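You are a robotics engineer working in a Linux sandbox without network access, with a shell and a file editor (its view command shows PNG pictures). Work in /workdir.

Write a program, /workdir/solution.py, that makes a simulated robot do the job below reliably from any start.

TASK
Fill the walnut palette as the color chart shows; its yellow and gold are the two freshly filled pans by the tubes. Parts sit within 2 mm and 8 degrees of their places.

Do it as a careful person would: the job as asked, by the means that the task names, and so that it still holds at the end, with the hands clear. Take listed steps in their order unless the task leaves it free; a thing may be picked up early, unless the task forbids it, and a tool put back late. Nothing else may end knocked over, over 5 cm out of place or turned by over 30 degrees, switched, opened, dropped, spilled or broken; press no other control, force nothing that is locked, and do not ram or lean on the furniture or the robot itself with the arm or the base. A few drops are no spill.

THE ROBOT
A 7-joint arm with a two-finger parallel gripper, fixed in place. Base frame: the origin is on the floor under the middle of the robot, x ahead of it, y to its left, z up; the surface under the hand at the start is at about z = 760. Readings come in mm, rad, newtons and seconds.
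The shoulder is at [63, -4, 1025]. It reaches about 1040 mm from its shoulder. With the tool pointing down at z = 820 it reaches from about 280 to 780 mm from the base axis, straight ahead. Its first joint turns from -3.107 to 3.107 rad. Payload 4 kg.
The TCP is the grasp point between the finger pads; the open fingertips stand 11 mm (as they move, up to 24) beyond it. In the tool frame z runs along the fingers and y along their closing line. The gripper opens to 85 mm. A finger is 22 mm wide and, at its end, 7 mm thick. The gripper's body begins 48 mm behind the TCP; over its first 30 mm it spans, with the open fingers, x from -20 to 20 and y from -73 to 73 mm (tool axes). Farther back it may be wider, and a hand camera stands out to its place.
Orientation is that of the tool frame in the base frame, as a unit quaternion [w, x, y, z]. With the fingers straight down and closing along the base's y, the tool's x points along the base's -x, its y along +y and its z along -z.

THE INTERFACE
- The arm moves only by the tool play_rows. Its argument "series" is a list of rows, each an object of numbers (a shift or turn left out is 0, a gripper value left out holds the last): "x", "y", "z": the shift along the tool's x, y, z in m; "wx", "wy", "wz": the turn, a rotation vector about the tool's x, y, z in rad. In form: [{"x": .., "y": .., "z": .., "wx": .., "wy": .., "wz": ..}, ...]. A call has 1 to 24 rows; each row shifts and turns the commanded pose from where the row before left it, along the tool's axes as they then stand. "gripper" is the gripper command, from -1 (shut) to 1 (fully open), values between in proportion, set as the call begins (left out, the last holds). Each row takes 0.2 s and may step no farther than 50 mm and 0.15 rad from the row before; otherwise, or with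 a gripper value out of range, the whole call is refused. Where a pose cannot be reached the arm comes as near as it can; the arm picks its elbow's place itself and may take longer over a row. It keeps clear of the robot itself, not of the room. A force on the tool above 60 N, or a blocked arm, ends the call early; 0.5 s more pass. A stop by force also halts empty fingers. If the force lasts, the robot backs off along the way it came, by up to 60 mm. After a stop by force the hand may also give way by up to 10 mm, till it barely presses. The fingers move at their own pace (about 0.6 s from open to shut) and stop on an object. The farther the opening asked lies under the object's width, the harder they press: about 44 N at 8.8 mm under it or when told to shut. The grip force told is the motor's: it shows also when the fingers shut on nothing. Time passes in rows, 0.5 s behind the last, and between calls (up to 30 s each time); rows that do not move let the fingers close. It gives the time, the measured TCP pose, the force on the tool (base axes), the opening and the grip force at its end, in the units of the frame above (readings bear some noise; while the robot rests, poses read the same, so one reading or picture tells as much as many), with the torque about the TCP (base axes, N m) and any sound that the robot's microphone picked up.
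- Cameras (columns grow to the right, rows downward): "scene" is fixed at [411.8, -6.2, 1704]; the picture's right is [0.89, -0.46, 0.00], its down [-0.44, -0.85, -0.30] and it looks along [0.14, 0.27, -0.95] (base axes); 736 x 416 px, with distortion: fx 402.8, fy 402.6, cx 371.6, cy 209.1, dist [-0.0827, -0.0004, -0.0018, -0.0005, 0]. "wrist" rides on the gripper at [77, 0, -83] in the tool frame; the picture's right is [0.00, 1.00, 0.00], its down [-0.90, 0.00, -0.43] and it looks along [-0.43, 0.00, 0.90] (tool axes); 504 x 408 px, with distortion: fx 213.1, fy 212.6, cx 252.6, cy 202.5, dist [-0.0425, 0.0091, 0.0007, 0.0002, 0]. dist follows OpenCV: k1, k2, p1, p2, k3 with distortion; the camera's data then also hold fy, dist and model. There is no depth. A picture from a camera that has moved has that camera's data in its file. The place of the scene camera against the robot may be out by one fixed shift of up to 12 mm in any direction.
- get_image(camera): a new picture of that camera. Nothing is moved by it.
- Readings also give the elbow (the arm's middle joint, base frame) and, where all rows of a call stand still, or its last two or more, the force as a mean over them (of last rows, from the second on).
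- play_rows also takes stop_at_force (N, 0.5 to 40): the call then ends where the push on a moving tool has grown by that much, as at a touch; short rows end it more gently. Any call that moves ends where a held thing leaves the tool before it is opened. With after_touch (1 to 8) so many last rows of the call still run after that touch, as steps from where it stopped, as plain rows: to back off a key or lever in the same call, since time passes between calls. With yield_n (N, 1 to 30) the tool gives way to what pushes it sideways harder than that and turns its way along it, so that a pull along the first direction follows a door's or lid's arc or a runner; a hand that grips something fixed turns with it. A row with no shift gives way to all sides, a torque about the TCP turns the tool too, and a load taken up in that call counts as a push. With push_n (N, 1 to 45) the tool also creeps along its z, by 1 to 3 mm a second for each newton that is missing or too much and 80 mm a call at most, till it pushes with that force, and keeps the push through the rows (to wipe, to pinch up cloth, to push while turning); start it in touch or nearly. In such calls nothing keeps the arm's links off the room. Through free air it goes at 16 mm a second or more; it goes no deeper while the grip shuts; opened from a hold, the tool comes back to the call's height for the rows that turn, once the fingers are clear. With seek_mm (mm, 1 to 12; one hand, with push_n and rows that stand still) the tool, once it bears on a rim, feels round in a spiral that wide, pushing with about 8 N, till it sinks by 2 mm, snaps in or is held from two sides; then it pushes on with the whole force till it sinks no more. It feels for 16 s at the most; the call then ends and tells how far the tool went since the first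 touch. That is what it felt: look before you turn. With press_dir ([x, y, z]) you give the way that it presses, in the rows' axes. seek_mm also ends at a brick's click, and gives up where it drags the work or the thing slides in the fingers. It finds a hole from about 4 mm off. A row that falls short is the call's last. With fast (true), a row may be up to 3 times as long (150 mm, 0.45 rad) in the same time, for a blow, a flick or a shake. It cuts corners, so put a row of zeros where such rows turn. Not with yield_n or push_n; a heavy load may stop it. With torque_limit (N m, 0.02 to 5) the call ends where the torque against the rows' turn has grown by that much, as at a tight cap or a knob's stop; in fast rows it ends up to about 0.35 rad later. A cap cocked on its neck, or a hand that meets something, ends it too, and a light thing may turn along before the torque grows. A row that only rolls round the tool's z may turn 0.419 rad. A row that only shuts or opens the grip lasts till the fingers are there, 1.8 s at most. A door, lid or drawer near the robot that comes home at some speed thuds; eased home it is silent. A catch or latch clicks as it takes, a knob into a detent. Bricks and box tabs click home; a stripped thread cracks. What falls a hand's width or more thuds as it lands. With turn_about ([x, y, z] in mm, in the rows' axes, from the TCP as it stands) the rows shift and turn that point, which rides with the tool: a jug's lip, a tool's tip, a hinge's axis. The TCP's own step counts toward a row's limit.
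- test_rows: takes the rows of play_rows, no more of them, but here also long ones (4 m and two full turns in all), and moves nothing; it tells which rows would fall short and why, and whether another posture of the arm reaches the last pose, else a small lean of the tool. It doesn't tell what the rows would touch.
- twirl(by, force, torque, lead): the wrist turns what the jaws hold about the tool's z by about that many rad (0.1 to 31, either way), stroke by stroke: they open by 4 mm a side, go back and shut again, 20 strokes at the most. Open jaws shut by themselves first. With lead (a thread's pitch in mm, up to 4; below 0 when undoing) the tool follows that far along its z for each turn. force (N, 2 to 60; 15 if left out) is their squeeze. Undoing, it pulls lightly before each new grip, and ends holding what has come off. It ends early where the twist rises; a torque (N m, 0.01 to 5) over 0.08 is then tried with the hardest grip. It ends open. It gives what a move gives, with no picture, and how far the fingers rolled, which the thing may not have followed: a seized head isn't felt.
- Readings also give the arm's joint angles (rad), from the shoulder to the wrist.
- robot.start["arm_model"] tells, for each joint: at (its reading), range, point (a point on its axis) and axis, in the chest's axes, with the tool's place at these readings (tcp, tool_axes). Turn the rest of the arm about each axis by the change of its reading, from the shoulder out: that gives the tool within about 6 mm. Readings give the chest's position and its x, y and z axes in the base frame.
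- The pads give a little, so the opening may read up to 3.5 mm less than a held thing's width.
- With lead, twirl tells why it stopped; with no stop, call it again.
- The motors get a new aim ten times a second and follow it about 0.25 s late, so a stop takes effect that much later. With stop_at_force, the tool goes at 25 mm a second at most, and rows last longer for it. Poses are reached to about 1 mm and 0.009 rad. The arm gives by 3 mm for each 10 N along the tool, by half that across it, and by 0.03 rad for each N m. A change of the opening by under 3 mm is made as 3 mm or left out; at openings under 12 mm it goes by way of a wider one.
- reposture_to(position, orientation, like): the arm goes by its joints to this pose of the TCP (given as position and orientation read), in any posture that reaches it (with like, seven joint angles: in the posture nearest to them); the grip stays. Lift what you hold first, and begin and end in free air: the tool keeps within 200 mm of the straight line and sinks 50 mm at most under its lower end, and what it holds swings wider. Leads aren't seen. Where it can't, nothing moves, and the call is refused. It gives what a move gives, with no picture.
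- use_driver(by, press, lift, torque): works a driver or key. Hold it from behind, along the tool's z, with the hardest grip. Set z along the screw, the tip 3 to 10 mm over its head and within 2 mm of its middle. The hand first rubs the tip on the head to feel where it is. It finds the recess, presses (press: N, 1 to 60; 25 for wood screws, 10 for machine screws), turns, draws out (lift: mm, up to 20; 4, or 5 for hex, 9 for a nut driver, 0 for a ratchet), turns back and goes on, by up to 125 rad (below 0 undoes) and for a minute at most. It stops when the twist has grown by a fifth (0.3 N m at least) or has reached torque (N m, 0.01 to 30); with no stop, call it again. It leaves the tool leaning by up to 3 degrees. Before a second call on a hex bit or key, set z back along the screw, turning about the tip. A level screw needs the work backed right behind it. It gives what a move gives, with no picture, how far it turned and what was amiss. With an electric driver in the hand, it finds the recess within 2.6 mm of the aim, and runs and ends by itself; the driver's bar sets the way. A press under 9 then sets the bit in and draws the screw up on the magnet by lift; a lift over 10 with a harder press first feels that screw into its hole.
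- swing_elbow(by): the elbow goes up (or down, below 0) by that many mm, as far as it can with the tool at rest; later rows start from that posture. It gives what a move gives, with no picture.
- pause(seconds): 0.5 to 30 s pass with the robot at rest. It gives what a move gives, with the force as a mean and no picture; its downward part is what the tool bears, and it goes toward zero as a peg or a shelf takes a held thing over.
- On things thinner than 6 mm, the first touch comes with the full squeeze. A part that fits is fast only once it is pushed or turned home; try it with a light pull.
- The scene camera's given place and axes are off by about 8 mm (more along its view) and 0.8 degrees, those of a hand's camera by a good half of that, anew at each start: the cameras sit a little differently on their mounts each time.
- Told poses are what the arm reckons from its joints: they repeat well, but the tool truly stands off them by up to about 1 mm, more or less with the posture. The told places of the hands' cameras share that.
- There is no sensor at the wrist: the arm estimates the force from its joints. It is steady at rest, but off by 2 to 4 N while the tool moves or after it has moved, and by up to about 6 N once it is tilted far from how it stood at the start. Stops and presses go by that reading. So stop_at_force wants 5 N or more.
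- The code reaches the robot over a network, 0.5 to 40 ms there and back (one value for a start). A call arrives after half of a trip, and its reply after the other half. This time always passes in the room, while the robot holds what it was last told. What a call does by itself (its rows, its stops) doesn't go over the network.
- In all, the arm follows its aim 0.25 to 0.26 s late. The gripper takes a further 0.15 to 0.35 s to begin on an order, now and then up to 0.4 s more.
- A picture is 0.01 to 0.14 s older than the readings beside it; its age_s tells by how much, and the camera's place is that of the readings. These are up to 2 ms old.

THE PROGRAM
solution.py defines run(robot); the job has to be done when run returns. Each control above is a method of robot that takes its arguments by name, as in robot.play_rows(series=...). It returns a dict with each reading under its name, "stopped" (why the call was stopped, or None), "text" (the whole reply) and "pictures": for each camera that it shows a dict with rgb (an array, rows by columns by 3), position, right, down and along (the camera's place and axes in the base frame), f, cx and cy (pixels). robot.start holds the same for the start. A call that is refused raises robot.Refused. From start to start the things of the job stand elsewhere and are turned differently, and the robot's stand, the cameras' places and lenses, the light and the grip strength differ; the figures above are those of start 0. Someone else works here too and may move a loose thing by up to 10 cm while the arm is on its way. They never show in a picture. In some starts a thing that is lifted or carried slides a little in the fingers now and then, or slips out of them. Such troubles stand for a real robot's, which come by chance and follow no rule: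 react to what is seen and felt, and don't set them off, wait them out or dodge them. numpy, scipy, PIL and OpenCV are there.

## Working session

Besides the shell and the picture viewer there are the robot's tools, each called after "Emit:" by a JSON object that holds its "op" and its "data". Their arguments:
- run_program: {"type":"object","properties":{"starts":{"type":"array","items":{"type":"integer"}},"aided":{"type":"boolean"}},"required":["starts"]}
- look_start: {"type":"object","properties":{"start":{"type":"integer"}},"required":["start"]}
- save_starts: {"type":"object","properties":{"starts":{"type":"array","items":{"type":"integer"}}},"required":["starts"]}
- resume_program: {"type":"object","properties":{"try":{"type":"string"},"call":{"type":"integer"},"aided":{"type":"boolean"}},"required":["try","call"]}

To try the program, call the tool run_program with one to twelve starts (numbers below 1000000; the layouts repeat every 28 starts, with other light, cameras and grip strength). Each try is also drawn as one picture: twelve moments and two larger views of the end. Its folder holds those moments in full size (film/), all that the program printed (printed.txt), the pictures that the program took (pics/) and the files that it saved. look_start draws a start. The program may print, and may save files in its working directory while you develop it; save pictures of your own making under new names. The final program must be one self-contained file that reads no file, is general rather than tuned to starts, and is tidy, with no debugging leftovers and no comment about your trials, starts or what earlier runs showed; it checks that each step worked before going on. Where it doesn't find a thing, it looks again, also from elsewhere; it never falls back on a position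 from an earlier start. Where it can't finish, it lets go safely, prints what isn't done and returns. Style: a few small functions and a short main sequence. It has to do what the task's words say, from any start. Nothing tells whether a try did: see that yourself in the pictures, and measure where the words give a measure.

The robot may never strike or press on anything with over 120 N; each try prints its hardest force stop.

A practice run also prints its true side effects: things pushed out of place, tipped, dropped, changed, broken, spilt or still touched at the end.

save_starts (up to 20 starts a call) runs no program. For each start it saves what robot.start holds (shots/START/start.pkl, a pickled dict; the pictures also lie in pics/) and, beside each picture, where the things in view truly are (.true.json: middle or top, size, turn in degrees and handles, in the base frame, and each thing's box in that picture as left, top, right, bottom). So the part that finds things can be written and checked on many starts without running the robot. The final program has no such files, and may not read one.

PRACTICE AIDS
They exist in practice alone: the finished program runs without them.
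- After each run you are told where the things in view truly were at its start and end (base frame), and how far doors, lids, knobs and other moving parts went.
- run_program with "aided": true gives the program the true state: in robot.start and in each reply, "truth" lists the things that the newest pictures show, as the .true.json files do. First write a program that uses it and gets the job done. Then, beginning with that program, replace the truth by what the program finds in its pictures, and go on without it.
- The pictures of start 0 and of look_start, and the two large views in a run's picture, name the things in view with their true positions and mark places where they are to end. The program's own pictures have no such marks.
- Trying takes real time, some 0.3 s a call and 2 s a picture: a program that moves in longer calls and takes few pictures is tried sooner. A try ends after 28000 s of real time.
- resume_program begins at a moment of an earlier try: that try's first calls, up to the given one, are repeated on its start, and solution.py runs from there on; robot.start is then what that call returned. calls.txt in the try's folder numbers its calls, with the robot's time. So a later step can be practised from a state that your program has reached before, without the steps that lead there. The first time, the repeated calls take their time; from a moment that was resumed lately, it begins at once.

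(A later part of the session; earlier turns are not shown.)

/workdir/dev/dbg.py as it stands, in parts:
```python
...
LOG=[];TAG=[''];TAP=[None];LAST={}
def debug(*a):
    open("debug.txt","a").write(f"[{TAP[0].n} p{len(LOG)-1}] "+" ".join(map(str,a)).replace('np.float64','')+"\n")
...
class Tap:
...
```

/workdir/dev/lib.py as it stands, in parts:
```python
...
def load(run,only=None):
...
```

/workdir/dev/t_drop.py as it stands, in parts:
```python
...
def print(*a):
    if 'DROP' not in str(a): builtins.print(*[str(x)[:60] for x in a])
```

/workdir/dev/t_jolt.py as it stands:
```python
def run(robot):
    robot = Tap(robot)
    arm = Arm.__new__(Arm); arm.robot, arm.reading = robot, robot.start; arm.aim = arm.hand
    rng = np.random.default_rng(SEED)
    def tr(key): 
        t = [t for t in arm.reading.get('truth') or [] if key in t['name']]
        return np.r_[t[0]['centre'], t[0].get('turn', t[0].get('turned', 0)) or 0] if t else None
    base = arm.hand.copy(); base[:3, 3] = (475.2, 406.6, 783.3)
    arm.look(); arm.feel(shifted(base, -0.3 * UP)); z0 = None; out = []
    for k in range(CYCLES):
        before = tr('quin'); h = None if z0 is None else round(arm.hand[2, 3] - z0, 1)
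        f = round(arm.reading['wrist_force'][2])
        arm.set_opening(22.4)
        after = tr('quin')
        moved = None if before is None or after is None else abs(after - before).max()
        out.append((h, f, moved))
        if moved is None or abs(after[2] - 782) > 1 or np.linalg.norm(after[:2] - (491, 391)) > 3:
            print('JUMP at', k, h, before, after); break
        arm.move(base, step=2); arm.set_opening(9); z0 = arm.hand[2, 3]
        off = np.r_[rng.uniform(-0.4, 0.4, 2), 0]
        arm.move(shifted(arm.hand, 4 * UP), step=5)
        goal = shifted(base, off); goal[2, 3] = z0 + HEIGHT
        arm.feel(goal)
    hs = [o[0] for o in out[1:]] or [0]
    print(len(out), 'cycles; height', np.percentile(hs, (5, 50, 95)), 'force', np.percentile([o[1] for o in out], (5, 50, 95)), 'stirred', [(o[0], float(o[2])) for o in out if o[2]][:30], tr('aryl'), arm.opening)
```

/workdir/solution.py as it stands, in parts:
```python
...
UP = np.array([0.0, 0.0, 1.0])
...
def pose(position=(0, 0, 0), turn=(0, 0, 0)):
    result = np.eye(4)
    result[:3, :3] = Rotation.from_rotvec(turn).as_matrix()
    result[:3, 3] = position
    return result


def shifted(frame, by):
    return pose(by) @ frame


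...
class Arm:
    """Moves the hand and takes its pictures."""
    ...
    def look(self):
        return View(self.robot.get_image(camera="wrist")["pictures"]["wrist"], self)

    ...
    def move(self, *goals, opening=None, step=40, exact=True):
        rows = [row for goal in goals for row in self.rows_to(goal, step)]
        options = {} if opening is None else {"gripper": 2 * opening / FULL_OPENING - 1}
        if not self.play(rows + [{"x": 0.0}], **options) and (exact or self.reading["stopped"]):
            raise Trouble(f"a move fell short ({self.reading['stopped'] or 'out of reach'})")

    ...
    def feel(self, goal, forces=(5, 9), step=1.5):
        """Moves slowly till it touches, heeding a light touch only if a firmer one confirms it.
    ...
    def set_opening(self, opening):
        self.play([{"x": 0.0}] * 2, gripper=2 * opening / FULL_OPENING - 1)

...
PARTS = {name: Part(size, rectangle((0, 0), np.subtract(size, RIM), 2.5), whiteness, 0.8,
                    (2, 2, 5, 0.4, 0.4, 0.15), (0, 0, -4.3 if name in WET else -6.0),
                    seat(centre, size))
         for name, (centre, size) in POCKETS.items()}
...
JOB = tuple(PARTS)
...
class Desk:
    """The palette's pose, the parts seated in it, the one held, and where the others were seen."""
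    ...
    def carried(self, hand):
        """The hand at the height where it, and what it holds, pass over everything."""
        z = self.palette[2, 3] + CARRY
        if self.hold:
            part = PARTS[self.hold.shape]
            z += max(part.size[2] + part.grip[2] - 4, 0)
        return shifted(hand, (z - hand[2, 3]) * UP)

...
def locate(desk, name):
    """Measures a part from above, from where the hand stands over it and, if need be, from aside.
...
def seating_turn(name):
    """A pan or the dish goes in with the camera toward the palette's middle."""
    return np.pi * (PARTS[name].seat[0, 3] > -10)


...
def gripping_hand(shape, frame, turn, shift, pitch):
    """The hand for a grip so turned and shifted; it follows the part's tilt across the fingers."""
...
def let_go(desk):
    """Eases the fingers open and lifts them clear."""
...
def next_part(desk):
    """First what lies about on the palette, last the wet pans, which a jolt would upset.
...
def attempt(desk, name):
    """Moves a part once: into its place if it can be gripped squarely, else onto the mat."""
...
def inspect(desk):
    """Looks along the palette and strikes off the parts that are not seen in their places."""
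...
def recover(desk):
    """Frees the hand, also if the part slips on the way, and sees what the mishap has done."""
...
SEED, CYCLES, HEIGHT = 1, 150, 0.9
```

```bash
cd /workdir; cat dev/p2_palette.py dev/p3_parts.py
```

```text
# ---------------------------------------------------------------- fitting outlines

Outline = namedtuple("Outline", "points normals")
Edges = namedtuple("Edges", "points pixels across")
PROFILE_STEP = 0.15


def rectangle(centre, size, spacing, z=0.0):
    """Points along the sides of a rectangle, with their outward normals."""
    points, normals = [], []
    for axis in (0, 1):
        count = max(2, int(size[1 - axis] / spacing))
        along = np.linspace(-0.5, 0.5, count + 2)[1:-1] * size[1 - axis]
        for side in (-1, 1):
            normal = side * np.eye(3)[axis]
            middle = np.r_[centre, z] + normal * size[axis] / 2
            points += [middle + t * np.eye(3)[1 - axis] for t in along]
            normals += [normal] * count
    return Outline(np.array(points), np.array(normals))


def circle(centre, radius, count, z=0.0):
    angles = np.arange(count) * 2 * np.pi / count
    normals = np.c_[np.cos(angles), np.sin(angles), np.zeros(count)]
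    return Outline(np.r_[centre, z] + radius * normals, normals)


def joined(parts):
    return type(parts[0])(*map(np.concatenate, zip(*parts)))


def subset(part, keep):
    return type(part)(*(values[keep] for values in part))


def find_edges(view, camera, frame, outline, image, reach, ridge=False):
    """Looks across the outline for the steepest outward rise, or the brightest ridge."""
    across = np.arange(-reach - 2, reach + 2, PROFILE_STEP)
    tangents = np.cross(UP, outline.normals)
    grid = (outline.points[:, None, None] + outline.normals[:, None, None] * across[:, None, None]
            + tangents[:, None, None] * np.linspace(-1.6, 1.6, 5)[:, None])
    pixels = view.pixels(apply(frame, grid), camera)
    profiles = view.sample(pixels, image).mean(axis=2)
    response = gaussian_filter1d(-profiles if ridge else profiles, 0.45 / PROFILE_STEP,
                                 order=1 + ridge, mode="nearest")
    best = np.where(abs(across) <= reach, response, -np.inf).argmax(axis=1)
    rows = np.arange(len(best))
    along = unit(pixels[rows, best, -1] - pixels[rows, best, 0])
    edges = Edges(outline.points, pixels[rows, best, 2], along[:, ::-1] * (1, -1))
    return subset(edges, view.shows(pixels).all(axis=(1, 2)))


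def fit_outline(views, place, match, spread, reaches):
    """Finds the change, of about the given spread, that lays an outline on its edges.

    place(change, view) gives the poses of the camera and of the thing, and
    match(view, camera, frame, reach) the edges near the thing's outline.
    Also returns by how many pixels each edge is missed.
    """
    def misses(change):
        parts = []
        for view, edges in zip(views, found):
            camera, frame = place(change, view)
            gaps = view.pixels(apply(frame, edges.points), camera) - edges.pixels
            parts.append((gaps * edges.across).sum(axis=1))
        return np.concatenate(parts)

    change, spread = np.zeros(len(spread)), np.array(spread, float)
    for reach in reaches:
        found = [match(view, *place(change, view), reach) for view in views]
        change = least_squares(lambda c: np.r_[misses(c) / max(0.35, reach / 3), c / spread],
                               change, loss="soft_l1", x_scale=spread, max_nfev=12).x
    return change, abs(misses(change))


def agreement(misses, limit=0.8):
    """The share of the edges that lie on the fitted outline."""
    return np.mean(misses < limit) if len(misses) else 0.0


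def slid(frame, change):
    return frame @ pose((change[0], change[1], 0), change[2] * UP)


def beyond(points, size):
    """How far points lie outside a rectangle about the origin."""
    return (abs(points[..., :2]) - np.divide(size[:2], 2)).max(axis=-1)


def best_placing(view, middle, cell, cells, maps, weights):
    """Slides and turns a pattern over a level grid; gives its best score and its frame there.

    maps(rgb, seen) gives some features of the picture, and weights(points)
    for each of them what it counts at these points of the pattern.
    """
    grid = np.arange(-cells, cells + 1) * cell
    features = [np.float32(feature) for feature in maps(*view.top_view(middle, grid, grid))]
    x, y = np.meshgrid(*[np.arange(-48, 49) * cell] * 2)
    best = (-np.inf, None)
    for yaw in np.radians(np.arange(0, 360, 3)):
        points = apply(pose(turn=-yaw * UP), np.stack([x, y, 0 * x], -1))
        score = sum(cv2.filter2D(feature, -1, weight)
                    for feature, weight in zip(features, weights(points)))
        row, column = np.unravel_index(score.argmax(), score.shape)
        if score.max() > best[0]:
            best = (score.max(), middle @ pose((grid[column], grid[row], 0), yaw * UP))
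    return best


def mean_over(region):
    return region / region.sum()


def brownness(rgb, least=0.08):
    red, green, blue = np.moveaxis(rgb, -1, 0)
    return np.clip(((red - blue) / (red + green + blue + 20) - least) / 0.1, 0, 1) * (red > green)


def tealness(rgb):
    red, green, blue = np.moveaxis(rgb, -1, 0)
    return np.clip(((np.minimum(green, blue) - red) / (red + green + 20) - 0.08) / 0.15, 0, 1)


def whiteness(rgb):
    return rgb.min(axis=-1)


# ---------------------------------------------------------------- the palette

BORDER = rectangle((0, 0), PALETTE_SIZE, 7, -BEVEL)
RECESSES = {name: rectangle(pocket.centre, np.add(pocket.size, POCKET_PLAY), 8, -BEVEL)
            for name, pocket in POCKETS.items()}
RECESSES["dish"] = circle(WELL_CENTRE, WELL_RADIUS, 16, -BEVEL)
RECESSES["brush"] = rectangle(GROOVE_CENTRE, GROOVE_SIZE, 10, -BEVEL)
# How far edges are sought, step by step, for a poor first guess and for a good one.
NARROWINGS = ((40, 30, 20, 14, 10, 6, 4, 2, 1.5, 1.2, 1), (12, 8, 5, 2, 1.5, 1.2, 1))


def palette_matcher(filled):
    """Matches the palette's border and, from near, its empty recesses and its pans' rims."""
    empty = [outline for name, outline in RECESSES.items() if name not in filled]
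    rims = [rectangle(frame[:2, 3], np.subtract(POCKETS[name].size, RIM), 8, frame[2, 3])
            for name, frame in filled.items() if name in POCKETS and frame is not None]

    def match(view, camera, frame, reach):
        eye = apply(inverse(frame), camera[:3, 3])
        facing = ((eye - BORDER.points) * BORDER.normals).sum(axis=1) > -2
        foot = BORDER.points - np.outer(facing, (PALETTE_SIZE[2] - BEVEL) * UP)
        red, blue = view.rgb[..., 0].copy(), view.rgb[..., 2]
        if reach >= 3:
            return find_edges(view, camera, frame, Outline(foot, BORDER.normals), blue - red, reach)
        parts = [find_edges(view, camera, frame, subset(BORDER, ~facing), blue - red, reach)]
        if empty:
            parts.append(find_edges(view, camera, frame, joined(empty), red, reach))
        if rims:
            parts.append(find_edges(view, camera, frame, joined(rims), whiteness(view.rgb),
                                    reach, ridge=True))
        return joined(parts)
    return match


def fit_palette(view, guess, filled, spread, reaches):
    """The palette's pose near the guess, and the share of its edges that agree."""
    def place(change, view):
        return view.camera, slid(guess, change) @ pose(change[3] * UP, (*change[4:], 0))

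    change, misses = fit_outline([view], place, palette_matcher(filled),
                                 spread * np.array([1, 1, 0.01, 0.3, 0.002, 0.002]), reaches)
    return slid(guess, change), agreement(misses)


def spot_palette(view, z):
    """The likeliest place of a walnut board of the palette's size, either way round."""
    def maps(rgb, seen):
        brown = brownness(rgb, 0.05)
        return brown * seen, np.where(seen, brown, 0.3)

    def weights(points):
        outside = beyond(points, PALETTE_SIZE)
        return mean_over(outside < 0), -2 * mean_over((outside > 4) & (outside < 20))

    return best_placing(view, pose((400, 0, z)), 4.0, 160, maps, weights)


def row_yaw(palette):
    """The yaw along the palette's rows that twists the wrist least."""
    outward = azimuth(palette[:3, 3])
    return outward + wrap(heading(palette) - outward, np.pi)


def overviews(arm, z, near):
    """Pictures of the desk from high up, first near a given place if there is one."""
    spots = [] if near is None else [near[:2] + 50 * unit(near[:2] - SHOULDER[:2])]
    spots += [SHOULDER[:2] + 560 * np.array([np.cos(angle), np.sin(angle)])
              for angle in np.radians((35, 5, -25, 60))]
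    if near is None:
        yield View(arm.robot.start["pictures"]["scene"])
    for spot in spots:
        yield arm.look_from(camera_over(np.r_[spot, z + 330], azimuth(spot)), FULL_OPENING)
        yield arm.look_from_above()


def find_palette(arm, z, filled, near=None):
    for overview in overviews(arm, z, near):
        score, guess = spot_palette(overview, z)
        if score < 0.47:
            continue
        for _ in range(2):
            view = arm.look_from(camera_over(apply(guess, (0, 0, 210)), row_yaw(guess))
                                 @ pose((60, 0, 0)), FULL_OPENING)
            _, guess = spot_palette(view, z)
            fits = [fit_palette(view, slid(guess, (0, 0, turn)), filled, 10, reaches[:-2])
                    for turn in (0, np.pi) for reaches in NARROWINGS]
            palette, share = max(fits, key=lambda fit: fit[1])
            debug("palette", score, [f[1] for f in fits])
            if share > 0.7:
                return palette
    raise Trouble("the walnut palette is not to be seen")


def fit_mount(views, mount, palette):
    """Fits the camera's place on the hand and the palette's place to several views."""
    def place(change, view):
        return view.hand @ mount @ pose(change[3:6], change[6:]), slid(palette, change)

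    spread = [8, 8, 0.03] + [6] * 3 + [0.015] * 3
    change, misses = max((fit_outline(views, place, palette_matcher({}), spread, reaches)
                          for reaches in NARROWINGS), key=lambda fit: agreement(fit[1]))
    debug("mount", np.round(change, 4), agreement(misses), np.median(misses))
    if agreement(misses) < 0.68:
        raise Trouble("the views of the palette disagree")
    return mount @ pose(change[3:6], change[6:]), slid(palette, change)


def calibrate(arm, palette):
    """Views the palette from opposite sides and feels its height; returns its pose."""
    along = row_yaw(palette)
    across = along - np.sign(along - azimuth(palette[:3, 3])) * np.pi / 2
    views = [arm.look_from(camera_over(apply(palette, (0, 0, 140)), yaw) @ pose((ahead, 0, 0)))
             for yaw, ahead in ((along, 90), (along, -30), (across, 20),
                                (2 * across - along, 90), (2 * across - along, -30))]
    arm.mount, palette = fit_mount(views, arm.mount, palette)
    bare = hand_pose(apply(palette, (0, -27, 0)), 2 * across - along)
    arm.move(shifted(bare, 30 * UP), opening=4)
    arm.move(shifted(bare, 15 * UP))
    short = arm.feel(shifted(bare, -12 * UP), forces=(5, 5), step=2.0)
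    rise = (short - 12) * UP
    arm.move(shifted(bare, rise + 30 * UP))
    debug("rise", rise)
    if short < 1.5:
        raise Trouble("the palette's top is not to be felt")
    arm.mount, palette = fit_mount(views, pose(-rise) @ arm.mount, shifted(palette, rise))
    return palette


# ---------------------------------------------------------------- seeing the parts

# shade(rgb) is the image in which the outline shows, sharp to so many pixels. spread
# is how far a first guess may be off, grip the fingertips' place in the part and
# seat the part's place in the palette.
Part = namedtuple("Part", "size outline shade sharp spread grip seat")
Sighting = namedtuple("Sighting", "name frame doubt")
MOST_DOUBT = 5.0


def seat(centre, size):
    return pose((*centre, size[2] - RECESS_DEPTH))


def handle_outline():
    """The sides of the brush's handle, its butt and its step to the ferrule."""
    butt, radius = -BRUSH[0] / 2, BRUSH[1] / 2
    sides = rectangle((-15, 0), (100, BRUSH[1]), 8, -radius)
    ends = Outline(np.array([(butt, 0, -radius), (HANDLE_END, 0, 0)] * 4),
                   np.array([(-1.0, 0, 0), (1.0, 0, 0)] * 4))
    return joined([subset(sides, sides.normals[:, 1] != 0), ends])


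def darkness(rgb):
    return -whiteness(rgb)


# A wet pan is held high, so that it goes down to its pocket's floor with no jolt to the palette.
PARTS = {name: Part(size, rectangle((0, 0), np.subtract(size, RIM), 2.5), whiteness, 0.8,
                    (2, 2, 5, 0.4, 0.4, 0.15), (0, 0, -4.3 if name in WET else -6.0),
                    seat(centre, size))
         for name, (centre, size) in POCKETS.items()}
PARTS["brush"] = Part(BRUSH, handle_outline(), lambda rgb: np.minimum(rgb[..., 0] - rgb[..., 1], 0),
                      1.4, (4, 2, 5, 0.001, 0.05, 0.05), (-12, 0, -7.5), seat(GROOVE_CENTRE, BRUSH))
PARTS["dish"] = Part(DISH, circle((0, 0), DISH[0] / 2, 40), darkness, 1.0,
                     (2, 2, 5, 0.3, 0.3, 0.001), (0, 0, -11.0), seat(WELL_CENTRE, DISH))
JOB = tuple(PARTS)

# A fallen pan shows as a white box. It lies with its paint toward its x, or down.
Fallen = namedtuple("Fallen", "pan posture")
PARTS.update({Fallen(pan, posture): Part(box, rectangle((0, 0), box, 2.5), darkness, 1.4,
                                         (2, 2, 5, 0.3, 0.3, 0.15), (0, 0, -depth), None)
              for pan in (HALF, WHOLE)
              for posture, box, depth in (("side", (pan[2], pan[1], pan[0]), 7),
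                                          ("end", (pan[2], pan[0], pan[1]), 7),
                                          ("face", pan, 4.2))})
FALLEN = tuple(name for name in PARTS if name not in JOB)


def silhouette(part, eye):
    """The outline of a solid's top, but of its foot where that stands out as the eye sees it."""
    top, normals = part.outline
    foot = top - part.size[2] * UP - DISH_TAPER * (part.size == DISH) * normals
    projected = eye + (foot - eye) * eye[2] / (eye[2] + part.size[2])
    stands_out = ((projected - top) * normals).sum(axis=1, keepdims=True) > 0
    return Outline(np.where(stands_out, foot, top), normals)


def fit_part(views, name, guess, spread, reaches):
    """The part's frame near the guess, and by how much its edges are missed (1 is just a hit).

    While the reach is wide, a pan's paint and a solid's silhouette tell its top from its walls.
    """
    part = PARTS[name]
    shades = {view: part.shade(view.rgb) for view in views}

    def place(change, view):
        return view.camera, guess @ pose(change[:3], change[3:])

    def match(view, camera, frame, reach):
        outlines = [(part.outline, name in POCKETS)]
        if reach >= 2 and name in POCKETS:
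            outlines.append((rectangle((0, 0), np.subtract(part.size, 2 * RIM + 0.4), 2.5), False))
        elif reach >= 2 and name != "brush":
            outlines = [(silhouette(part, apply(inverse(frame), camera[:3, 3])), False)]
        return joined([find_edges(view, camera, frame, outline, shades[view], reach, ridge)
                       for outline, ridge in outlines])

    change, misses = fit_outline(views, place, match, spread, reaches)
    return place(change, views[0])[1], misses / part.sharp


def misfit(misses):
    """From 0, where all edges are hit exactly, to 1, where none is hit."""
    return np.minimum(misses, 1).mean() if len(misses) else 1.0


def measure(views, name, guesses):
    """The part's frame that fits the views best, and the share of its edges that agree."""
    part = PARTS[name]
    fits = [fit_part(views, name, guess, part.spread, (5, 4, 2.5, 2)) for guess in guesses]
    frame, rough = min(fits, key=lambda fit: misfit(fit[1]))
    frame, misses = fit_part(views, name, frame, part.spread, (1.5, 1.5 * part.sharp))
    debug("measure", name, frame[:3, 3].round(1), np.degrees(tilt(frame)).round(1), round(min(agreement(misses, 1), agreement(rough, 1)), 2), len(guesses))
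    return frame, min(agreement(rough, 1), agreement(misses, 1))


def level_guesses(name, guess):
    """The brush may have rolled, and a half pan may be guessed a quarter turn off."""
    if name == "brush":
        return [slid(guess, (0, aside, 0)) for aside in (0, -8, 8)]
    return [guess] + [slid(guess, (0, 0, np.pi / 2))] * (PARTS[name].size == HALF)


def slanting_guesses(name, guess):
    """Frames of a part that may lie higher or lower than guessed, and lean on something."""
    half = PARTS[name].size[2] / 2 * UP
    leans = [0 * UP, *0.6 * circle((0, 0), 1, 4).normals]
    return [guess @ pose(rise * UP - half, turn * UP) @ pose(turn=lean) @ pose(half)
            for rise in (-2.5, 6) for lean in leans
            for turn in (0, np.pi / 4 if name == "dish" else np.pi / 2)]


def white_masks(view):
    """What is white, from bright to dim and then against its surroundings, at double size."""
    white = cv2.resize(whiteness(view.rgb), None, fx=2, fy=2, interpolation=cv2.INTER_CUBIC)
    white = cv2.GaussianBlur(white, (0, 0), 0.8)
    for level in np.geomspace(230, 25, 36):
        yield np.uint8(white > level)
    for blur in (12, 5):
        around = cv2.GaussianBlur(white, (0, 0), blur)
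        for factor in (1.3, 1.15, 1.05):
            yield np.uint8(white > factor * around + 2)


def white_shapes(view, ground):
    """Outlines of white at the height of a pan's rim: is it a hole, its frame, size and fill."""
    for mask in white_masks(view):
        contours, tree = cv2.findContours(mask, cv2.RETR_CCOMP, cv2.CHAIN_APPROX_SIMPLE)
        for k, contour in enumerate(contours):
            pixels = contour[:, 0] / 2 - 0.25
            if 150 < cv2.contourArea(contour) < 40000 and view.shows(pixels).all():
                z = ground(view, pixels.mean(axis=0)) + HALF[2]
                border = np.float32(view.on_plane(pixels, z)[:, :2])
                centre, size, angle = cv2.minAreaRect(border)
                frame = pose((*centre, z), np.radians(angle + 90 * (size[0] > size[1])) * UP)
                fill = cv2.contourArea(border) / np.prod(size)
                yield tree[0, k, 3] >= 0, frame, np.sort(size), fill


def rim_and_paint(view, frame, size):
    """Colors on lines across a patch's border, its rim's color, and its own against that."""
    border = rectangle((0, 0), size, 2)
    across = border.points[:, None] + border.normals[:, None] * np.arange(-1, 3.6, 0.5)[:, None]
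    colors = view.sample(view.pixels(apply(frame, across)))
    rim = np.median(colors[np.arange(len(colors)), whiteness(colors)[:, :6].argmax(axis=1)], axis=0)
    inside = view.top_view(frame, *np.outer(size - 4, np.linspace(-0.5, 0.5, 9)))[0]
    return colors, rim, inside / np.maximum(rim, 1)


def paint_doubts(view, frame, size):
    """For each paint, how unlike it this patch is in color; none if it has no white rim."""
    colors, rim, paint = rim_and_paint(view, frame, size)
    white = whiteness(colors)
    if (rim.min() < 0.65 * rim.max()
            or np.median(white[:, -1] / (white[:, :6].max(axis=1) + 1)) > 0.75):
        return {}
    color = np.median(paint[whiteness(paint) <= np.median(whiteness(paint))], axis=0)
    uneven = np.median(abs(paint - color).mean(axis=2))
    doubts = {}
    for name, wanted in PAINTS.items():
        gap = color - wanted
        doubts[name] = np.linalg.norm(np.r_[(gap - gap.mean()) / (0.012 + 0.06 * np.ptp(wanted)),
                                            gap.mean() / 0.09, uneven / 0.07])
    return doubts


def pan_doubts(paints, size):
    """For each paint, how unlike a level pan of it a patch is in color and size."""
    def gap(name):
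        return size + RIM - (POCKETS[name].size if name in POCKETS else HALF)[:2]

    return {name: np.linalg.norm(np.r_[doubt, gap(name) / (2.5, 1.8)])
            for name, doubt in paints.items()}


def solids(view, frame, size, fill):
    """The dish and the fallen pans that a white patch, found at a rim's height, may be."""
    for name in ("dish",) if fill < np.pi / 4 + 0.06 else FALLEN:
        *face, height = PARTS[name].size
        top = view.on_plane(view.pixels(frame[:3, 3]), frame[2, 3] - HALF[2] + height)[0]
        seen = size * (view.camera[2, 3] - top[2]) / (view.camera[2, 3] - frame[2, 3])
        gap = abs(seen - face)
        foreshortened = gap.min() < 1.5 and (seen - face).max() < 1.5 and (seen / face).min() > 0.7
        if name == "dish" and gap.max() < 7:
            yield Sighting(name, pose(top), gap.sum() / 3)
        elif name != "dish" and (gap.max() < 2.5 or foreshortened):
            _, rim, inside = rim_and_paint(view, frame, size - 2)
            if rim.min() > 0.65 * rim.max() and np.median(whiteness(inside)) > 0.85:
                yield Sighting(name, pose(top, turn_of(frame)), MOST_DOUBT + gap.sum())


def paint_sightings(patches):
    """The paints that the patches may be. A grey one beside an empty pan may be empty, too.

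    A patch that is no level pan may be a slanting one, which is a doubtful sighting.
    """
    empties = [frame for frame, _, doubts in patches if min(doubts, key=doubts.get) == "empty"]
    for frame, paints, doubts in patches:
        gap = min([apart(frame, empty) for empty in empties], default=np.inf)
        for name, doubt in doubts.items():
            wary = 2 * (name == "slate" and gap < 45)
            if gap > 0 and doubt < min(MOST_DOUBT - wary, min(doubts.values()) + 0.7):
                yield Sighting(name, frame, doubt + wary)
            elif min(doubts.values()) > 3 > paints[name] and not wary:
                yield Sighting(name, frame, MOST_DOUBT + paints[name])


def spot_parts(view, ground):
    """Sightings of the pans and the dish; ground(view, pixel) is the height they stand on."""
    sightings, patches = [], []
    for hole, frame, size, fill in white_shapes(view, ground):
        if hole and 7 < size[0] < 23 and 11 < size[1] < 36 and fill > 0.64:
            if all(apart(frame, patch[0]) > 5 for patch in patches):
                paints = paint_doubts(view, frame, size)
                patches += [(frame, paints, pan_doubts(paints, size))] if paints else []
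        elif not hole and fill > np.pi / 4 - 0.06:
            sightings += solids(view, frame, size, fill)
    return sightings + list(paint_sightings(patches))


def paint_toward_x(views, name, fallen, frame):
    """The frame of a fallen pan, turned by what the best view shows of one of its broad faces."""
    view = max(views, key=lambda view: abs(apply(inverse(frame), view.camera[:3, 3])[0]))
    if apply(inverse(frame), view.camera[:3, 3])[0] < 0:
        frame = slid(frame, (0, 0, np.pi))
    if fallen.posture == "face":
        return frame
    thickness, length, height = PARTS[fallen].size
    face = frame @ pose((thickness / 2, 0, -height / 2), (0, np.pi / 2, 0))
    color = np.median(rim_and_paint(view, face, np.array([height, length]) - RIM)[2], axis=(0, 1))
    painted = np.linalg.norm(color - PAINTS[name]) < np.linalg.norm(color - 1)
    debug("face", color.round(2), painted)
    return frame if painted else slid(frame, (0, 0, np.pi))


def spot_brush(view, middle):
    """Sightings of the brush, by its narrow teal handle, plain ferrule and brown bristles."""
    def maps(rgb, seen):
        narrow = cv2.morphologyEx(tealness(rgb), cv2.MORPH_TOPHAT, np.ones((9, 9)))
        return narrow * seen, brownness(rgb) * seen, ~seen

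    def weights(points):
        x, side = points[..., 0], abs(points[..., 1])
        handle, ferrule = (x > -80) & (x < HANDLE_END), (x > HANDLE_END) & (x < FERRULE_END)
        bristles = (x > FERRULE_END) & (x < 76)
        core, flank = side < 3, (side > 7) & (side < 11)
        plain = mean_over(ferrule & core)
        return (mean_over(handle & core) - 0.6 * mean_over(handle & flank) - 0.5 * plain,
                0.5 * (mean_over(bristles & core) - 0.6 * mean_over(bristles & flank) - plain)
                - 0.3 * mean_over(handle & flank),
                -mean_over((ferrule | bristles) & core))

    score, frame = best_placing(view, middle, 2.0, 160, maps, weights)
    frame, misses = fit_part([view], "brush", shifted(frame, BRUSH[2] / 2 * UP),
                             (4, 3, 1e-3, 1e-3, 1e-3, 0.05), (5, 3, 2))
    debug("brush", score, frame[:3, 3].round(), np.degrees(heading(frame)), misfit(misses))
    return [Sighting("brush", frame, 2 - score + misfit(misses))] if score > 0.6 else []
```

```bash
cd /workdir/dev; sed -i "s/arm.aim = arm.hand$/arm.aim = arm.hand; arm.mount = NOMINAL_MOUNT/; s/t\[0\].get('turn', t\[0\].get('turned', 0)) or 0/t[0].get('yaw', 0) or 0/" t_jolt.py; cat t_jolt.py dbg.py; sed -n 478,492p ../runs/045_start4004/calls.txt | cut -c1-220; (cat p[0-9]_*.py dbg.py t_jolt.py; echo "SEED, CYCLES, HEIGHT = 1, 150, 0.9") > ../solution.py
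```

```text
def run(robot):
    robot = Tap(robot)
    arm = Arm.__new__(Arm); arm.robot, arm.reading = robot, robot.start; arm.aim = arm.hand; arm.mount = NOMINAL_MOUNT
    rng = np.random.default_rng(SEED)
    def tr(key): 
        t = [t for t in arm.reading.get('truth') or [] if key in t['name']]
        return np.r_[t[0]['centre'], t[0].get('yaw', 0) or 0] if t else None
    base = arm.hand.copy(); base[:3, 3] = (475.2, 406.6, 783.3)
    arm.look(); arm.feel(shifted(base, -0.3 * UP)); z0 = None; out = []
    for k in range(CYCLES):
        before = tr('quin'); h = None if z0 is None else round(arm.hand[2, 3] - z0, 1)
        f = round(arm.reading['wrist_force'][2])
        arm.set_opening(22.4)
        after = tr('quin')
        moved = None if before is None or after is None else abs(after - before).max()
        out.append((h, f, moved))
        if moved is None or abs(after[2] - 782) > 1 or np.linalg.norm(after[:2] - (491, 391)) > 3:
            print('JUMP at', k, h, before, after); break
        arm.move(base, step=2); arm.set_opening(9); z0 = arm.hand[2, 3]
        off = np.r_[rng.uniform(-0.4, 0.4, 2), 0]
        arm.move(shifted(arm.hand, 4 * UP), step=5)
        goal = shifted(base, off); goal[2, 3] = z0 + HEIGHT
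        arm.feel(goal)
    hs = [o[0] for o in out[1:]] or [0]
    print(len(out), 'cycles; height', np.percentile(hs, (5, 50, 95)), 'force', np.percentile([o[1] for o in out], (5, 50, 95)), 'stirred', [(o[0], float(o[2])) for o in out if o[2]][:30], tr('aryl'), arm.opening)


# ---- development only
import pickle, time
LOG=[];TAG=[''];TAP=[None];LAST={}
def debug(*a):
    open("debug.txt","a").write(f"[{TAP[0].n} p{len(LOG)-1}] "+" ".join(map(str,a)).replace('np.float64','')+"\n")
def debug_color(f,c): pass
def debug_drift(view, hold):
    guess = view.hand @ hold.frame
    frame, misses = fit_part([view], hold.name, guess, (3, 0.01, 0.01, 1e-4, 1e-4, 1e-4), (3, 1.5))
    LOG[-1]['hold']=(hold.name,hold.frame)
    tr=[t for t in LOG[-1]['truth'] or [] if tkey(t['name'])==hold.name]
    debug("drift", hold.name, round(apply(inverse(guess), frame[:3, 3])[0], 2), round(agreement(misses,1),2), len(misses),
          'true',[(apply(inverse(guess),t['centre'])+(0,0,5)).round(1).tolist()+[t['tilt']] for t in tr])
def tkey(n): return 'yellow' if 'aryl' in n else 'gold' if 'quin' in n else n.split()[0]
class Tap:
    def __init__(s,r): s._r=r; s.start=r.start; s.Refused=r.Refused; s.last=r.start; s.n=0; TAP[0]=s; s.pos={}; s.calls=[]; s.extra=[]
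    def __getattr__(s,k):
        f=getattr(s._r,k)
        def g(**kw):
            out=f(**kw); s.n+=1
            if k=='get_image':
                LOG.append(dict(n=s.n,pic=dict(out['pictures'][kw['camera']]),truth=out.get('truth'),opening=s.last['gripper_width'],joints=s.last['joint angles'],tag=TAG[0]))
            elif 'position' in out:
                s.last=out
                s.calls.append((s.n,out['position'],out['orientation'],out['gripper_width'],out['gripper_force'],out['wrist_force'],out['stopped'],out.get('truth')));s.extra.append((s.n,k,kw,out['joint angles'],out['elbow'],out['text']))
                if out['stopped'] and 'as much as was asked' not in out['stopped']: debug('  !!',k,out['stopped'][:200])
                if 'sound' in out['text'] or 'thud' in out['text']: debug('  SOUND',out['text'][-200:])
            for t in out.get('truth') or []:
                p=np.array(t['centre']); q=s.pos.get(t['name'])
                if q is not None and np.linalg.norm(p-q[0])>2.5 and np.linalg.norm(p-np.array(s.last['position'])+25*UP)>20 and not q[1]:
                    debug('  MOVED',t['name'],q[0],p,t['tilt'])
                s.pos[t['name']]=(p,np.linalg.norm(p-np.array(s.last['position'])+25*UP)<20)
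            return out
        return g
def dump(**kw): pickle.dump(dict(log=LOG,calls=TAP[0].calls,extra=TAP[0].extra,**kw),open('log.pkl','wb'))
def report(desk): debug('palette',desk.palette[:3,3].round(1),np.degrees(heading(desk.palette)))
478 654.5 s play_rows
479 655.8 s play_rows
480 657.3 s play_rows
481 659.9 s play_rows
482 659.9 s get_image
483 661.1 s play_rows
484 662.0 s play_rows
485 663.6 s play_rows
486 664.5 s play_rows
487 665.9 s play_rows
488 667.0 s play_rows
489 668.5 s play_rows
490 668.5 s get_image
491 672.1 s play_rows
492 672.2 s get_image
```

Emit:
{"op": "resume_program", "data": {"try": "045_start4004", "call": 484, "aided": true}}

```text
start 4004: the program ran to its end; ended at 672 s after 9 calls; force stops 0; side effects: none; picture: runs/047_start4004/film.png
truly, at the start (base frame, mm): arylide yellow deep half pan middle [545.0, 505.0, 765.0], turned 105.0 degrees; quinacridone gold half pan middle [515.0, 466.0, 765.0], turned 61.0 degrees; scarlet half pan middle [700.0, 229.0, 769.0], turned -119.0 degrees; rose half pan middle [335.0, 410.0, 771.0], turned 125.0 degrees; violet half pan middle [742.0, 139.0, 771.0], turned 20.0 degrees; cobalt half pan middle [583.0, 141.0, 771.0], turned 5.0 degrees; olive half pan middle [360.0, 530.0, 771.0], turned 64.0 degrees; slate half pan middle [348.0, 323.0, 771.0], turned 146.0 degrees; lemon whole pan middle [689.0, 84.0, 771.0], turned -77.0 degrees; orange whole pan middle [398.0, 476.0, 771.0], turned 42.0 degrees; crimson whole pan middle [611.0, 173.0, 771.0], turned 48.0 degrees; prussian whole pan middle [307.0, 474.0, 771.0], turned 38.0 degrees; turquoise whole pan middle [596.0, 94.0, 771.0], turned 37.0 degrees; emerald whole pan middle [303.0, 352.0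, 771.0], turned -37.0 degrees; chestnut whole pan middle [430.0, 444.0, 771.0], turned 36.0 degrees; black whole pan middle [643.0, 141.0, 771.0], turned 54.0 degrees
truly, at the end (base frame, mm): arylide yellow deep half pan middle [475.0, 407.0, 782.0], turned 45.0 degrees; quinacridone gold half pan middle [491.0, 361.0, 791.0], turned -136.0 degrees; scarlet half pan middle [506.0, 376.0, 782.0], turned -134.0 degrees; rose half pan middle [521.0, 360.0, 782.0], turned 45.0 degrees; violet half pan middle [538.0, 345.0, 782.0], turned 45.0 degrees; cobalt half pan middle [554.0, 329.0, 782.0], turned 45.0 degrees; olive half pan middle [569.0, 314.0, 782.0], turned -135.0 degrees; slate half pan middle [585.0, 298.0, 782.0], turned -135.0 degrees; lemon whole pan middle [447.0, 378.0, 782.0], turned -135.0 degrees; orange whole pan middle [463.0, 363.0, 782.0], turned -136.0 degrees; crimson whole pan middle [478.0, 347.0, 782.0], turned 45.0 degrees; prussian whole pan middle [494.0, 332.0, 782.0], turned -136.0 degrees; turquoise whole pan middle [509.0, 316.0, 782.0], turned 45.0 degrees; emerald whole pan middle [525.0, 301.0, 782.0], turned 45.0 degrees; chestnut whole pan middle [541.0, 285.0, 782.0], turned 44.0 degrees; black whole pan middle [556.0, 270.0, 782.0], turned -136.0 degrees
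JUMP at 1 0.8 [ 491.  361.  791. -135.] [ 491.  361.  791. -136.]
2 cycles; height [0.8 0.8 0.8] force [0.15 1.5  2.85] stirred [(np.float64(0.8), 1.0)] [475. 407. 782.  45.] 22.4
```

```bash
cd /workdir/dev; cat t_job.py; cat lib.py | head -40; python3 -c "
import pickle
d=pickle.load(open('../runs/045_start4004/log.pkl','rb')); print([k for k in d]); 
for k in d:
    if k not in('log','calls','extra'): print(k, d[k])
for c in d['calls']:
    if 478<=c[0]<=490: print(c[:7],[(t['centre'],t['tilt']) for t in c[7] if 'quin' in t['name'] or 'aryl' in t['name']])
"; grep -n "follow\|mount" ../runs/045_start4004/debug.txt | sed -n '1,3p;40,44p'
```

```text
_run, _work = run, work
KEEP = {}
def work(desk):
    KEEP['desk'] = desk
    _work(desk)
def run(robot):
    robot = Tap(robot)
    try:
        _run(robot)
    finally:
        desk = KEEP.get('desk')
        dump(mount=desk and desk.arm.mount, palette=desk and desk.palette)
import glob,pickle,sys,os,time
for f in sorted(glob.glob('/workdir/dev/p[0-9]_*.py')): exec(compile(open(f).read(),f,'exec'))
def debug(*a): pass
np.set_printoptions(suppress=True,linewidth=200,precision=2)
def load(run,only=None):
    d=pickle.load(open(f'/workdir/runs/{run}/log.pkl','rb'))
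    from types import SimpleNamespace as NS
    for k,l in enumerate(d['log']):
        if only is not None and k not in only: l['pic']=None; continue
        if l['pic']['rgb'].shape[1]!=504: l['view']=View(l['pic']); continue
        c=[c for c in d['calls'] if c[0]<l['n']][-1]; w,x,y,z=c[2]
        P=pose(c[1],Rotation.from_quat([x,y,z,w]).as_rotvec())@pose(TIP*UP)
        l['view']=View(l['pic'],NS(hand=P,mount=d['mount'],opening=l['opening']))
    return d
def save(n,im): cv2.imwrite(n,np.ascontiguousarray(np.clip(im,0,255).astype(np.uint8)[...,::-1]))
def tile(ims,n):
    ims=list(ims)+[np.zeros_like(ims[0])]*(-len(ims)%n)
    return np.vstack([np.hstack(ims[i:i+n]) for i in range(0,len(ims),n)])
COL=[]
def debug_color(f,c): COL.append((f[:3,3],c))
def recal(d):
    vs=[l['view'] for l in d['log'] if l['tag']=='cal']
    d['mount'],d['palette']=fit_mount(vs,d['mount'],d['palette'])
    for l in d['log']: l['view']=View(l['pic'],d['mount'],l['opening'])
    return d
['log', 'calls', 'extra', 'mount', 'palette']
mount [[ 9.32139991e-03 -9.04461819e-01 -4.26452729e-01  7.20412898e+01]
 [ 9.99871553e-01  1.39910516e-02 -7.81837980e-03  3.26449879e-01]
 [ 1.30379482e-02 -4.26325074e-01  9.04476060e-01 -1.06590781e+02]
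 [ 0.00000000e+00  0.00000000e+00  0.00000000e+00  1.00000000e+00]]
palette [[ 7.09536114e-01  7.04669074e-01  0.00000000e+00  5.19336050e+02]
 [-7.04669074e-01  7.09536114e-01  0.00000000e+00  3.08067889e+02]
 [ 0.00000000e+00  0.00000000e+00  1.00000000e+00  7.82700047e+02]
 [ 0.00000000e+00  0.00000000e+00  0.00000000e+00  1.00000000e+00]]
(478, [544.9, 505.5, 790.6], [0.001, 0.992, 0.128, 0.001], 26.0, 0.0, [0.3, -0.7, -0.9], None) [([545.0, 505.0, 765.0], 0), ([491.0, 391.0, 782.0], 0)]
(479, [544.9, 505.5, 790.6], [0.001, 0.992, 0.128, 0.001], 19.2, 24.8, [0.2, -0.7, -0.8], None) [([545.0, 505.0, 765.0], 0), ([491.0, 391.0, 782.0], 0)]
(480, [544.9, 505.8, 828.3], [0.001, 0.992, 0.128, 0.002], 19.2, 24.7, [0.8, 1.0, -1.6], None) [([546.0, 506.0, 803.0], 0), ([491.0, 391.0, 782.0], 0)]
(481, [473.7, 406.7, 828.0], [0.003, 0.923, -0.385, 0.001], 19.2, 24.6, [1.1, -0.3, -0.8], None) [([474.0, 406.0, 803.0], 0), ([491.0, 391.0, 782.0], 0)]
(483, [474.9, 406.3, 819.4], [-0.001, 0.923, -0.384, 0.001], 19.2, 25.0, [0.4, -1.1, -1.3], None) [([475.0, 406.0, 794.0], 0), ([491.0, 391.0, 782.0], 0)]
(484, [474.8, 406.4, 815.5], [-0.001, 0.923, -0.384, 0.001], 19.2, 25.0, [-0.5, -1.7, -1.2], None) [([475.0, 406.0, 790.0], 0), ([491.0, 391.0, 782.0], 0)]
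(485, [475.3, 406.6, 807.8], [-0.001, 0.923, -0.384, 0.001], 19.2, 24.8, [1.2, -0.3, -0.4], None) [([476.0, 406.0, 783.0], 0), ([491.0, 391.0, 782.0], 0)]
(486, [475.2, 406.5, 808.1], [-0.001, 0.923, -0.384, 0.001], 22.4, 0.1, [1.0, -0.5, -1.0], None) [([475.0, 407.0, 782.0], 0), ([541.0, 322.0, 790.0], 87)]
(487, [475.3, 406.6, 808.1], [-0.001, 0.923, -0.384, 0.001], 26.4, 0.0, [1.0, -0.4, -1.1], None) [([475.0, 407.0, 782.0], 0), ([541.0, 322.0, 790.0], 87)]
(488, [475.2, 406.6, 827.0], [-0.001, 0.922, -0.388, 0.002], 26.4, 0.1, [1.1, 0.2, -0.2], None) [([475.0, 407.0, 782.0], 0), ([541.0, 322.0, 790.0], 87)]
(489, [475.0, 406.8, 826.1], [-0.002, 0.92, -0.392, 0.002], 84.8, 0.1, [1.1, -0.1, 0.1], None) [([475.0, 407.0, 782.0], 0), ([541.0, 322.0, 790.0], 87)]
2:[13 p5] mount [-4.3482e+00  1.2025e+00  1.2000e-02  9.4260e-01  5.0142e+00  2.5581e+00
5:[18 p5] mount [ 0.0013 -0.0037  0.     -0.0157 -0.0045  0.001  -0.      0.0001 -0.    ] 0.8842281879194631 0.33249902601617154
17:[51 p18] follow [519.8 308.5] -44.79 0.77
194:[470 p98] follow [519.6 308.4] -44.88 0.9
200:[482 p101] follow [519.7 308.2] -44.9 0.95
204:[490 p102] follow [519.5 308.3] -45.07 0.82
206:[492 p103] follow [519.6 308.4] -44.95 0.92
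207:[494 p104] follow [520.1 307.7] -44.84 0.87
```

```bash
cd /workdir/dev; cat > t_jolt.py <<'EOF'


def run(robot):
    robot = Tap(robot)
    arm = Arm.__new__(Arm); arm.robot, arm.reading = robot, robot.start; arm.aim = arm.hand
    arm.mount = np.array([[9.32139991e-03,-9.04461819e-01,-4.26452729e-01,7.20412898e+01],[9.99871553e-01,1.39910516e-02,-7.81837980e-03,3.26449879e-01],[1.30379482e-02,-4.26325074e-01,9.04476060e-01,-1.06590781e+02],[0,0,0,1]])
    desk = Desk(arm, pose((519.6, 308.3, 782.7), np.radians(-44.9) * UP))
    desk.filled = {n: PARTS[n].seat for n in JOB}
    rng = np.random.default_rng(SEED)
    def tr(key):
        t = [t for t in arm.reading.get('truth') or [] if key in t['name']]
        return np.array(t[0]['centre']) if t else None
    def out():
        g = tr('quin'); return g is None or abs(g[2] - 782) > 1 or np.linalg.norm(g[:2] - (desk.palette @ PARTS['gold'].seat)[:2, 3]) > 3
    def mend():
        arm.set_opening(22.4); let_go(desk); inspect(desk)
        desk.attempts = dict.fromkeys(JOB, 0)
        while desk.to_do:
            name = next_part(desk); desk.attempts[name] += 1
            try: attempt(desk, name)
            except Trouble as trouble: recover(desk)
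            if not desk.to_do and not desk.inspected: inspect(desk)
        view, shape, frame = locate(desk, 'yellow')
        hand = gripping_hand('yellow', frame, seating_turn('yellow') if frame[:3, 0] @ desk.palette[:3, 0] > 0 else np.pi - seating_turn('yellow'), 0, 0)
        arm.move(desk.carried(hand), opening=26); arm.look(); arm.move(shifted(hand, 6 * UP), step=5); arm.feel(hand); arm.set_opening(22.4)
        return arm.hand
    import collections
    tally = collections.Counter()
    base = arm.hand.copy(); base[:3, 3] = (475.2, 406.6, 783.3)
    arm.look(); arm.feel(shifted(base, -0.3 * UP)); arm.set_opening(22.4)
    t0 = time.time()
    try:
      for k in range(CYCLES):
        h = HEIGHTS[k % len(HEIGHTS)]
        def down():
            goal = shifted(base, np.r_[rng.uniform(-0.3, 0.3, 2), 0]); goal[2, 3] = z[0] + h; arm.feel(goal)
        z = []
        for phase, act in (('base', lambda: arm.move(base, step=2)), ('shut', lambda: (arm.set_opening(9), z.append(arm.hand[2, 3]))),
                           ('up', lambda: arm.move(shifted(arm.hand, 6 * UP), step=5)), (('down', h), down), (('open', h), lambda: arm.set_opening(22.4))):
            act(); tally[phase, 'n'] += 1
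            if out():
                tally[phase, 'JUMP'] += 1; debug('JUMP', k, phase, tr('quin'))
                base = mend(); break
        LOG.clear(); robot.calls.clear(); robot.extra.clear()
        if time.time() - t0 > LIMIT: break
    finally:
        print(sorted(tally.items(), key=str))
EOF
(cat p[0-9]_*.py dbg.py t_jolt.py; echo "SEED, CYCLES, HEIGHTS, LIMIT = 1, 60, (0.9, -0.7), 900") > ../solution.py
```

```text
(no output)
```

Emit:
{"op": "resume_program", "data": {"try": "045_start4004", "call": 484, "aided": true}}

```text
start 4004: the program crashed; ended at 989 s after 257 calls; force stops 0; side effects: none; picture: runs/048_start4004/film.png
truly, at the start (base frame, mm): arylide yellow deep half pan middle [545.0, 505.0, 765.0], turned 105.0 degrees; quinacridone gold half pan middle [515.0, 466.0, 765.0], turned 61.0 degrees; scarlet half pan middle [700.0, 229.0, 769.0], turned -119.0 degrees; rose half pan middle [335.0, 410.0, 771.0], turned 125.0 degrees; violet half pan middle [742.0, 139.0, 771.0], turned 20.0 degrees; cobalt half pan middle [583.0, 141.0, 771.0], turned 5.0 degrees; olive half pan middle [360.0, 530.0, 771.0], turned 64.0 degrees; slate half pan middle [348.0, 323.0, 771.0], turned 146.0 degrees; lemon whole pan middle [689.0, 84.0, 771.0], turned -77.0 degrees; orange whole pan middle [398.0, 476.0, 771.0], turned 42.0 degrees; crimson whole pan middle [611.0, 173.0, 771.0], turned 48.0 degrees; prussian whole pan middle [307.0, 474.0, 771.0], turned 38.0 degrees; turquoise whole pan middle [596.0, 94.0, 771.0], turned 37.0 degrees; emerald whole pan middle [303.0, 352.0, 771.0], turned -37.0 degrees; chestnut whole pan middle [430.0, 444.0, 771.0], turned 36.0 degrees; black whole pan middle [643.0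, 141.0, 771.0], turned 54.0 degrees
truly, at the end (base frame, mm): arylide yellow deep half pan middle [475.0, 406.0, 782.0], turned 45.0 degrees; quinacridone gold half pan middle [491.0, 392.0, 782.0], turned 45.0 degrees; scarlet half pan middle [506.0, 376.0, 782.0], turned -135.0 degrees; rose half pan middle [522.0, 360.0, 782.0], turned 45.0 degrees; violet half pan middle [538.0, 345.0, 782.0], turned 45.0 degrees; cobalt half pan middle [554.0, 329.0, 782.0], turned 45.0 degrees; olive half pan middle [569.0, 314.0, 782.0], turned -135.0 degrees; slate half pan middle [585.0, 298.0, 782.0], turned -135.0 degrees; lemon whole pan middle [447.0, 378.0, 782.0], turned -135.0 degrees; orange whole pan middle [463.0, 363.0, 782.0], turned -136.0 degrees; crimson whole pan middle [478.0, 347.0, 782.0], turned 45.0 degrees; prussian whole pan middle [494.0, 332.0, 782.0], turned -136.0 degrees; turquoise whole pan middle [510.0, 316.0, 782.0], turned 45.0 degrees; emerald whole pan middle [525.0, 301.0, 782.0], turned 45.0 degrees; chestnut whole pan middle [541.0, 285.0, 782.0], turned 44.0 degrees; black whole pan middle [556.0, 270.0, 782.0], turned -136.0 degrees
truly, parts that move: palette tin lid turns from 0 (shut) to 182 (open) degrees: 182 at the start, 182 to 182 on the way, 182 at the end
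[(('base', 'n'), 1), (('shut', 'JUMP'), 1), (('shut', 'n'), 1)]
Traceback (most recent call last):
  File "solution.py", line 1539, in run
    base = mend(); break
  File "solution.py", line 1519, in mend
    view, shape, frame = locate(desk, 'yellow')
                         ~~~~~~^^^^^^^^^^^^^^^^
  File "solution.py", line 1023, in locate
    above, sighting = sight(desk, name)
                      ~~~~~^^^^^^^^^^^^
  File "solution.py", line 990, in sight
    raise Lost("it is not to be seen")
<run_path>.Lost: it is not to be seen
```

```bash
cd /workdir; grep -v "seated\|follow" runs/048_start4004/debug.txt | cut -c1-170 | head -90
```

```text
[6 p0]   MOVED quinacridone gold half pan [491. 391. 782.] [490. 360. 791.] 38
[6 p0] JUMP 0 shut [490. 360. 791.]
[22 p6] sight gold ('gold', (1.0), array([  2., -29.]))
[24 p7] sight gold ('gold', (1.8), array([0., 1.]))
[26 p8] measure gold [493.1 362.3 797. ] 26.5 0.81 2
[30 p10] measure gold [492.8 362.6 796. ] 26.6 0.9 21
[30 p10] grip gold 4.7 [-0.   0.  -4.3] False 55 1
[35 p10] held [ 2.  -0.2 -3.7] 16.0
[38 p11] spare 61.1969 -190.0 -21.0
[41 p11] down [369.6 427.7 773.9] [ 1.   0.7 -0.   1.9  0.2  0.3 -0.4]
[46 p12] sight gold ('gold', (1.2), array([-1., -0.]))
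[48 p13] measure gold [369.2 428.  777.1] 2.6 0.98 2
[48 p13] grip gold 0.0 [ 0.   0.  -4.3] True 3 0
[53 p13] held [ 0.5 -0.1 -4.6] 19.2
[57 p14] drift gold -0.05 0.5 6 true [[0.2, 0.5, 0.3, 1]]
[60 p14] insert gold [ 0.2 -0.1  0. ] 0.9 [ 1.  0. -2.]
[61 p14]   MOVED arylide yellow deep half pan [476. 406. 782.] [517. 358. 792.] 0
[77 p21] sight rose None
[119 p42] sight rose None
[121 p43] sight rose None
[137 p49] sight yellow ('yellow', (1.8), array([-0., -2.]))
[139 p50] measure yellow [519.4 358.9 798.6] 2.5 0.92 2
[143 p52] measure yellow [519.2 358.8 798.4] 3.6 0.82 21
[143 p52] grip yellow 1.6 [ 4.   0.  -4.3] False 44 0
[148 p52] held [-3.9 -0.3 -4.2] 16.0
[151 p53] spare 64.0 -192.0 -30.0
[154 p53] down [362.5 422.3 772.4] [ 0.8  0.8 -0.2  1.6  0.1  0.8 -0.3]
[179 p64] sight rose ('rose', (1.3), array([ 0., -0.]))
[181 p65] measure rose [521.3 359.7 788.4] 2.7 1.0 2
[184 p66] sight yellow ('yellow', (1.4), array([ 0., -1.]))
[186 p67] measure yellow [359.7 419.8 777.2] 2.9 0.93 2
[186 p67] grip yellow 0.0 [-0.   0.  -4.3] True 3 0
[191 p67] held [-0.2 -0.2 -4.4] 19.2
[195 p68] drift yellow 0.35 0.0 6 true [[-0.3, 0.2, -0.6, 1]]
[198 p68] insert yellow [-0.1  0.   0.2] 0.7 [ 0.  1. -0.]
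[215 p75] sight yellow None
[257 p96] sight yellow None
```

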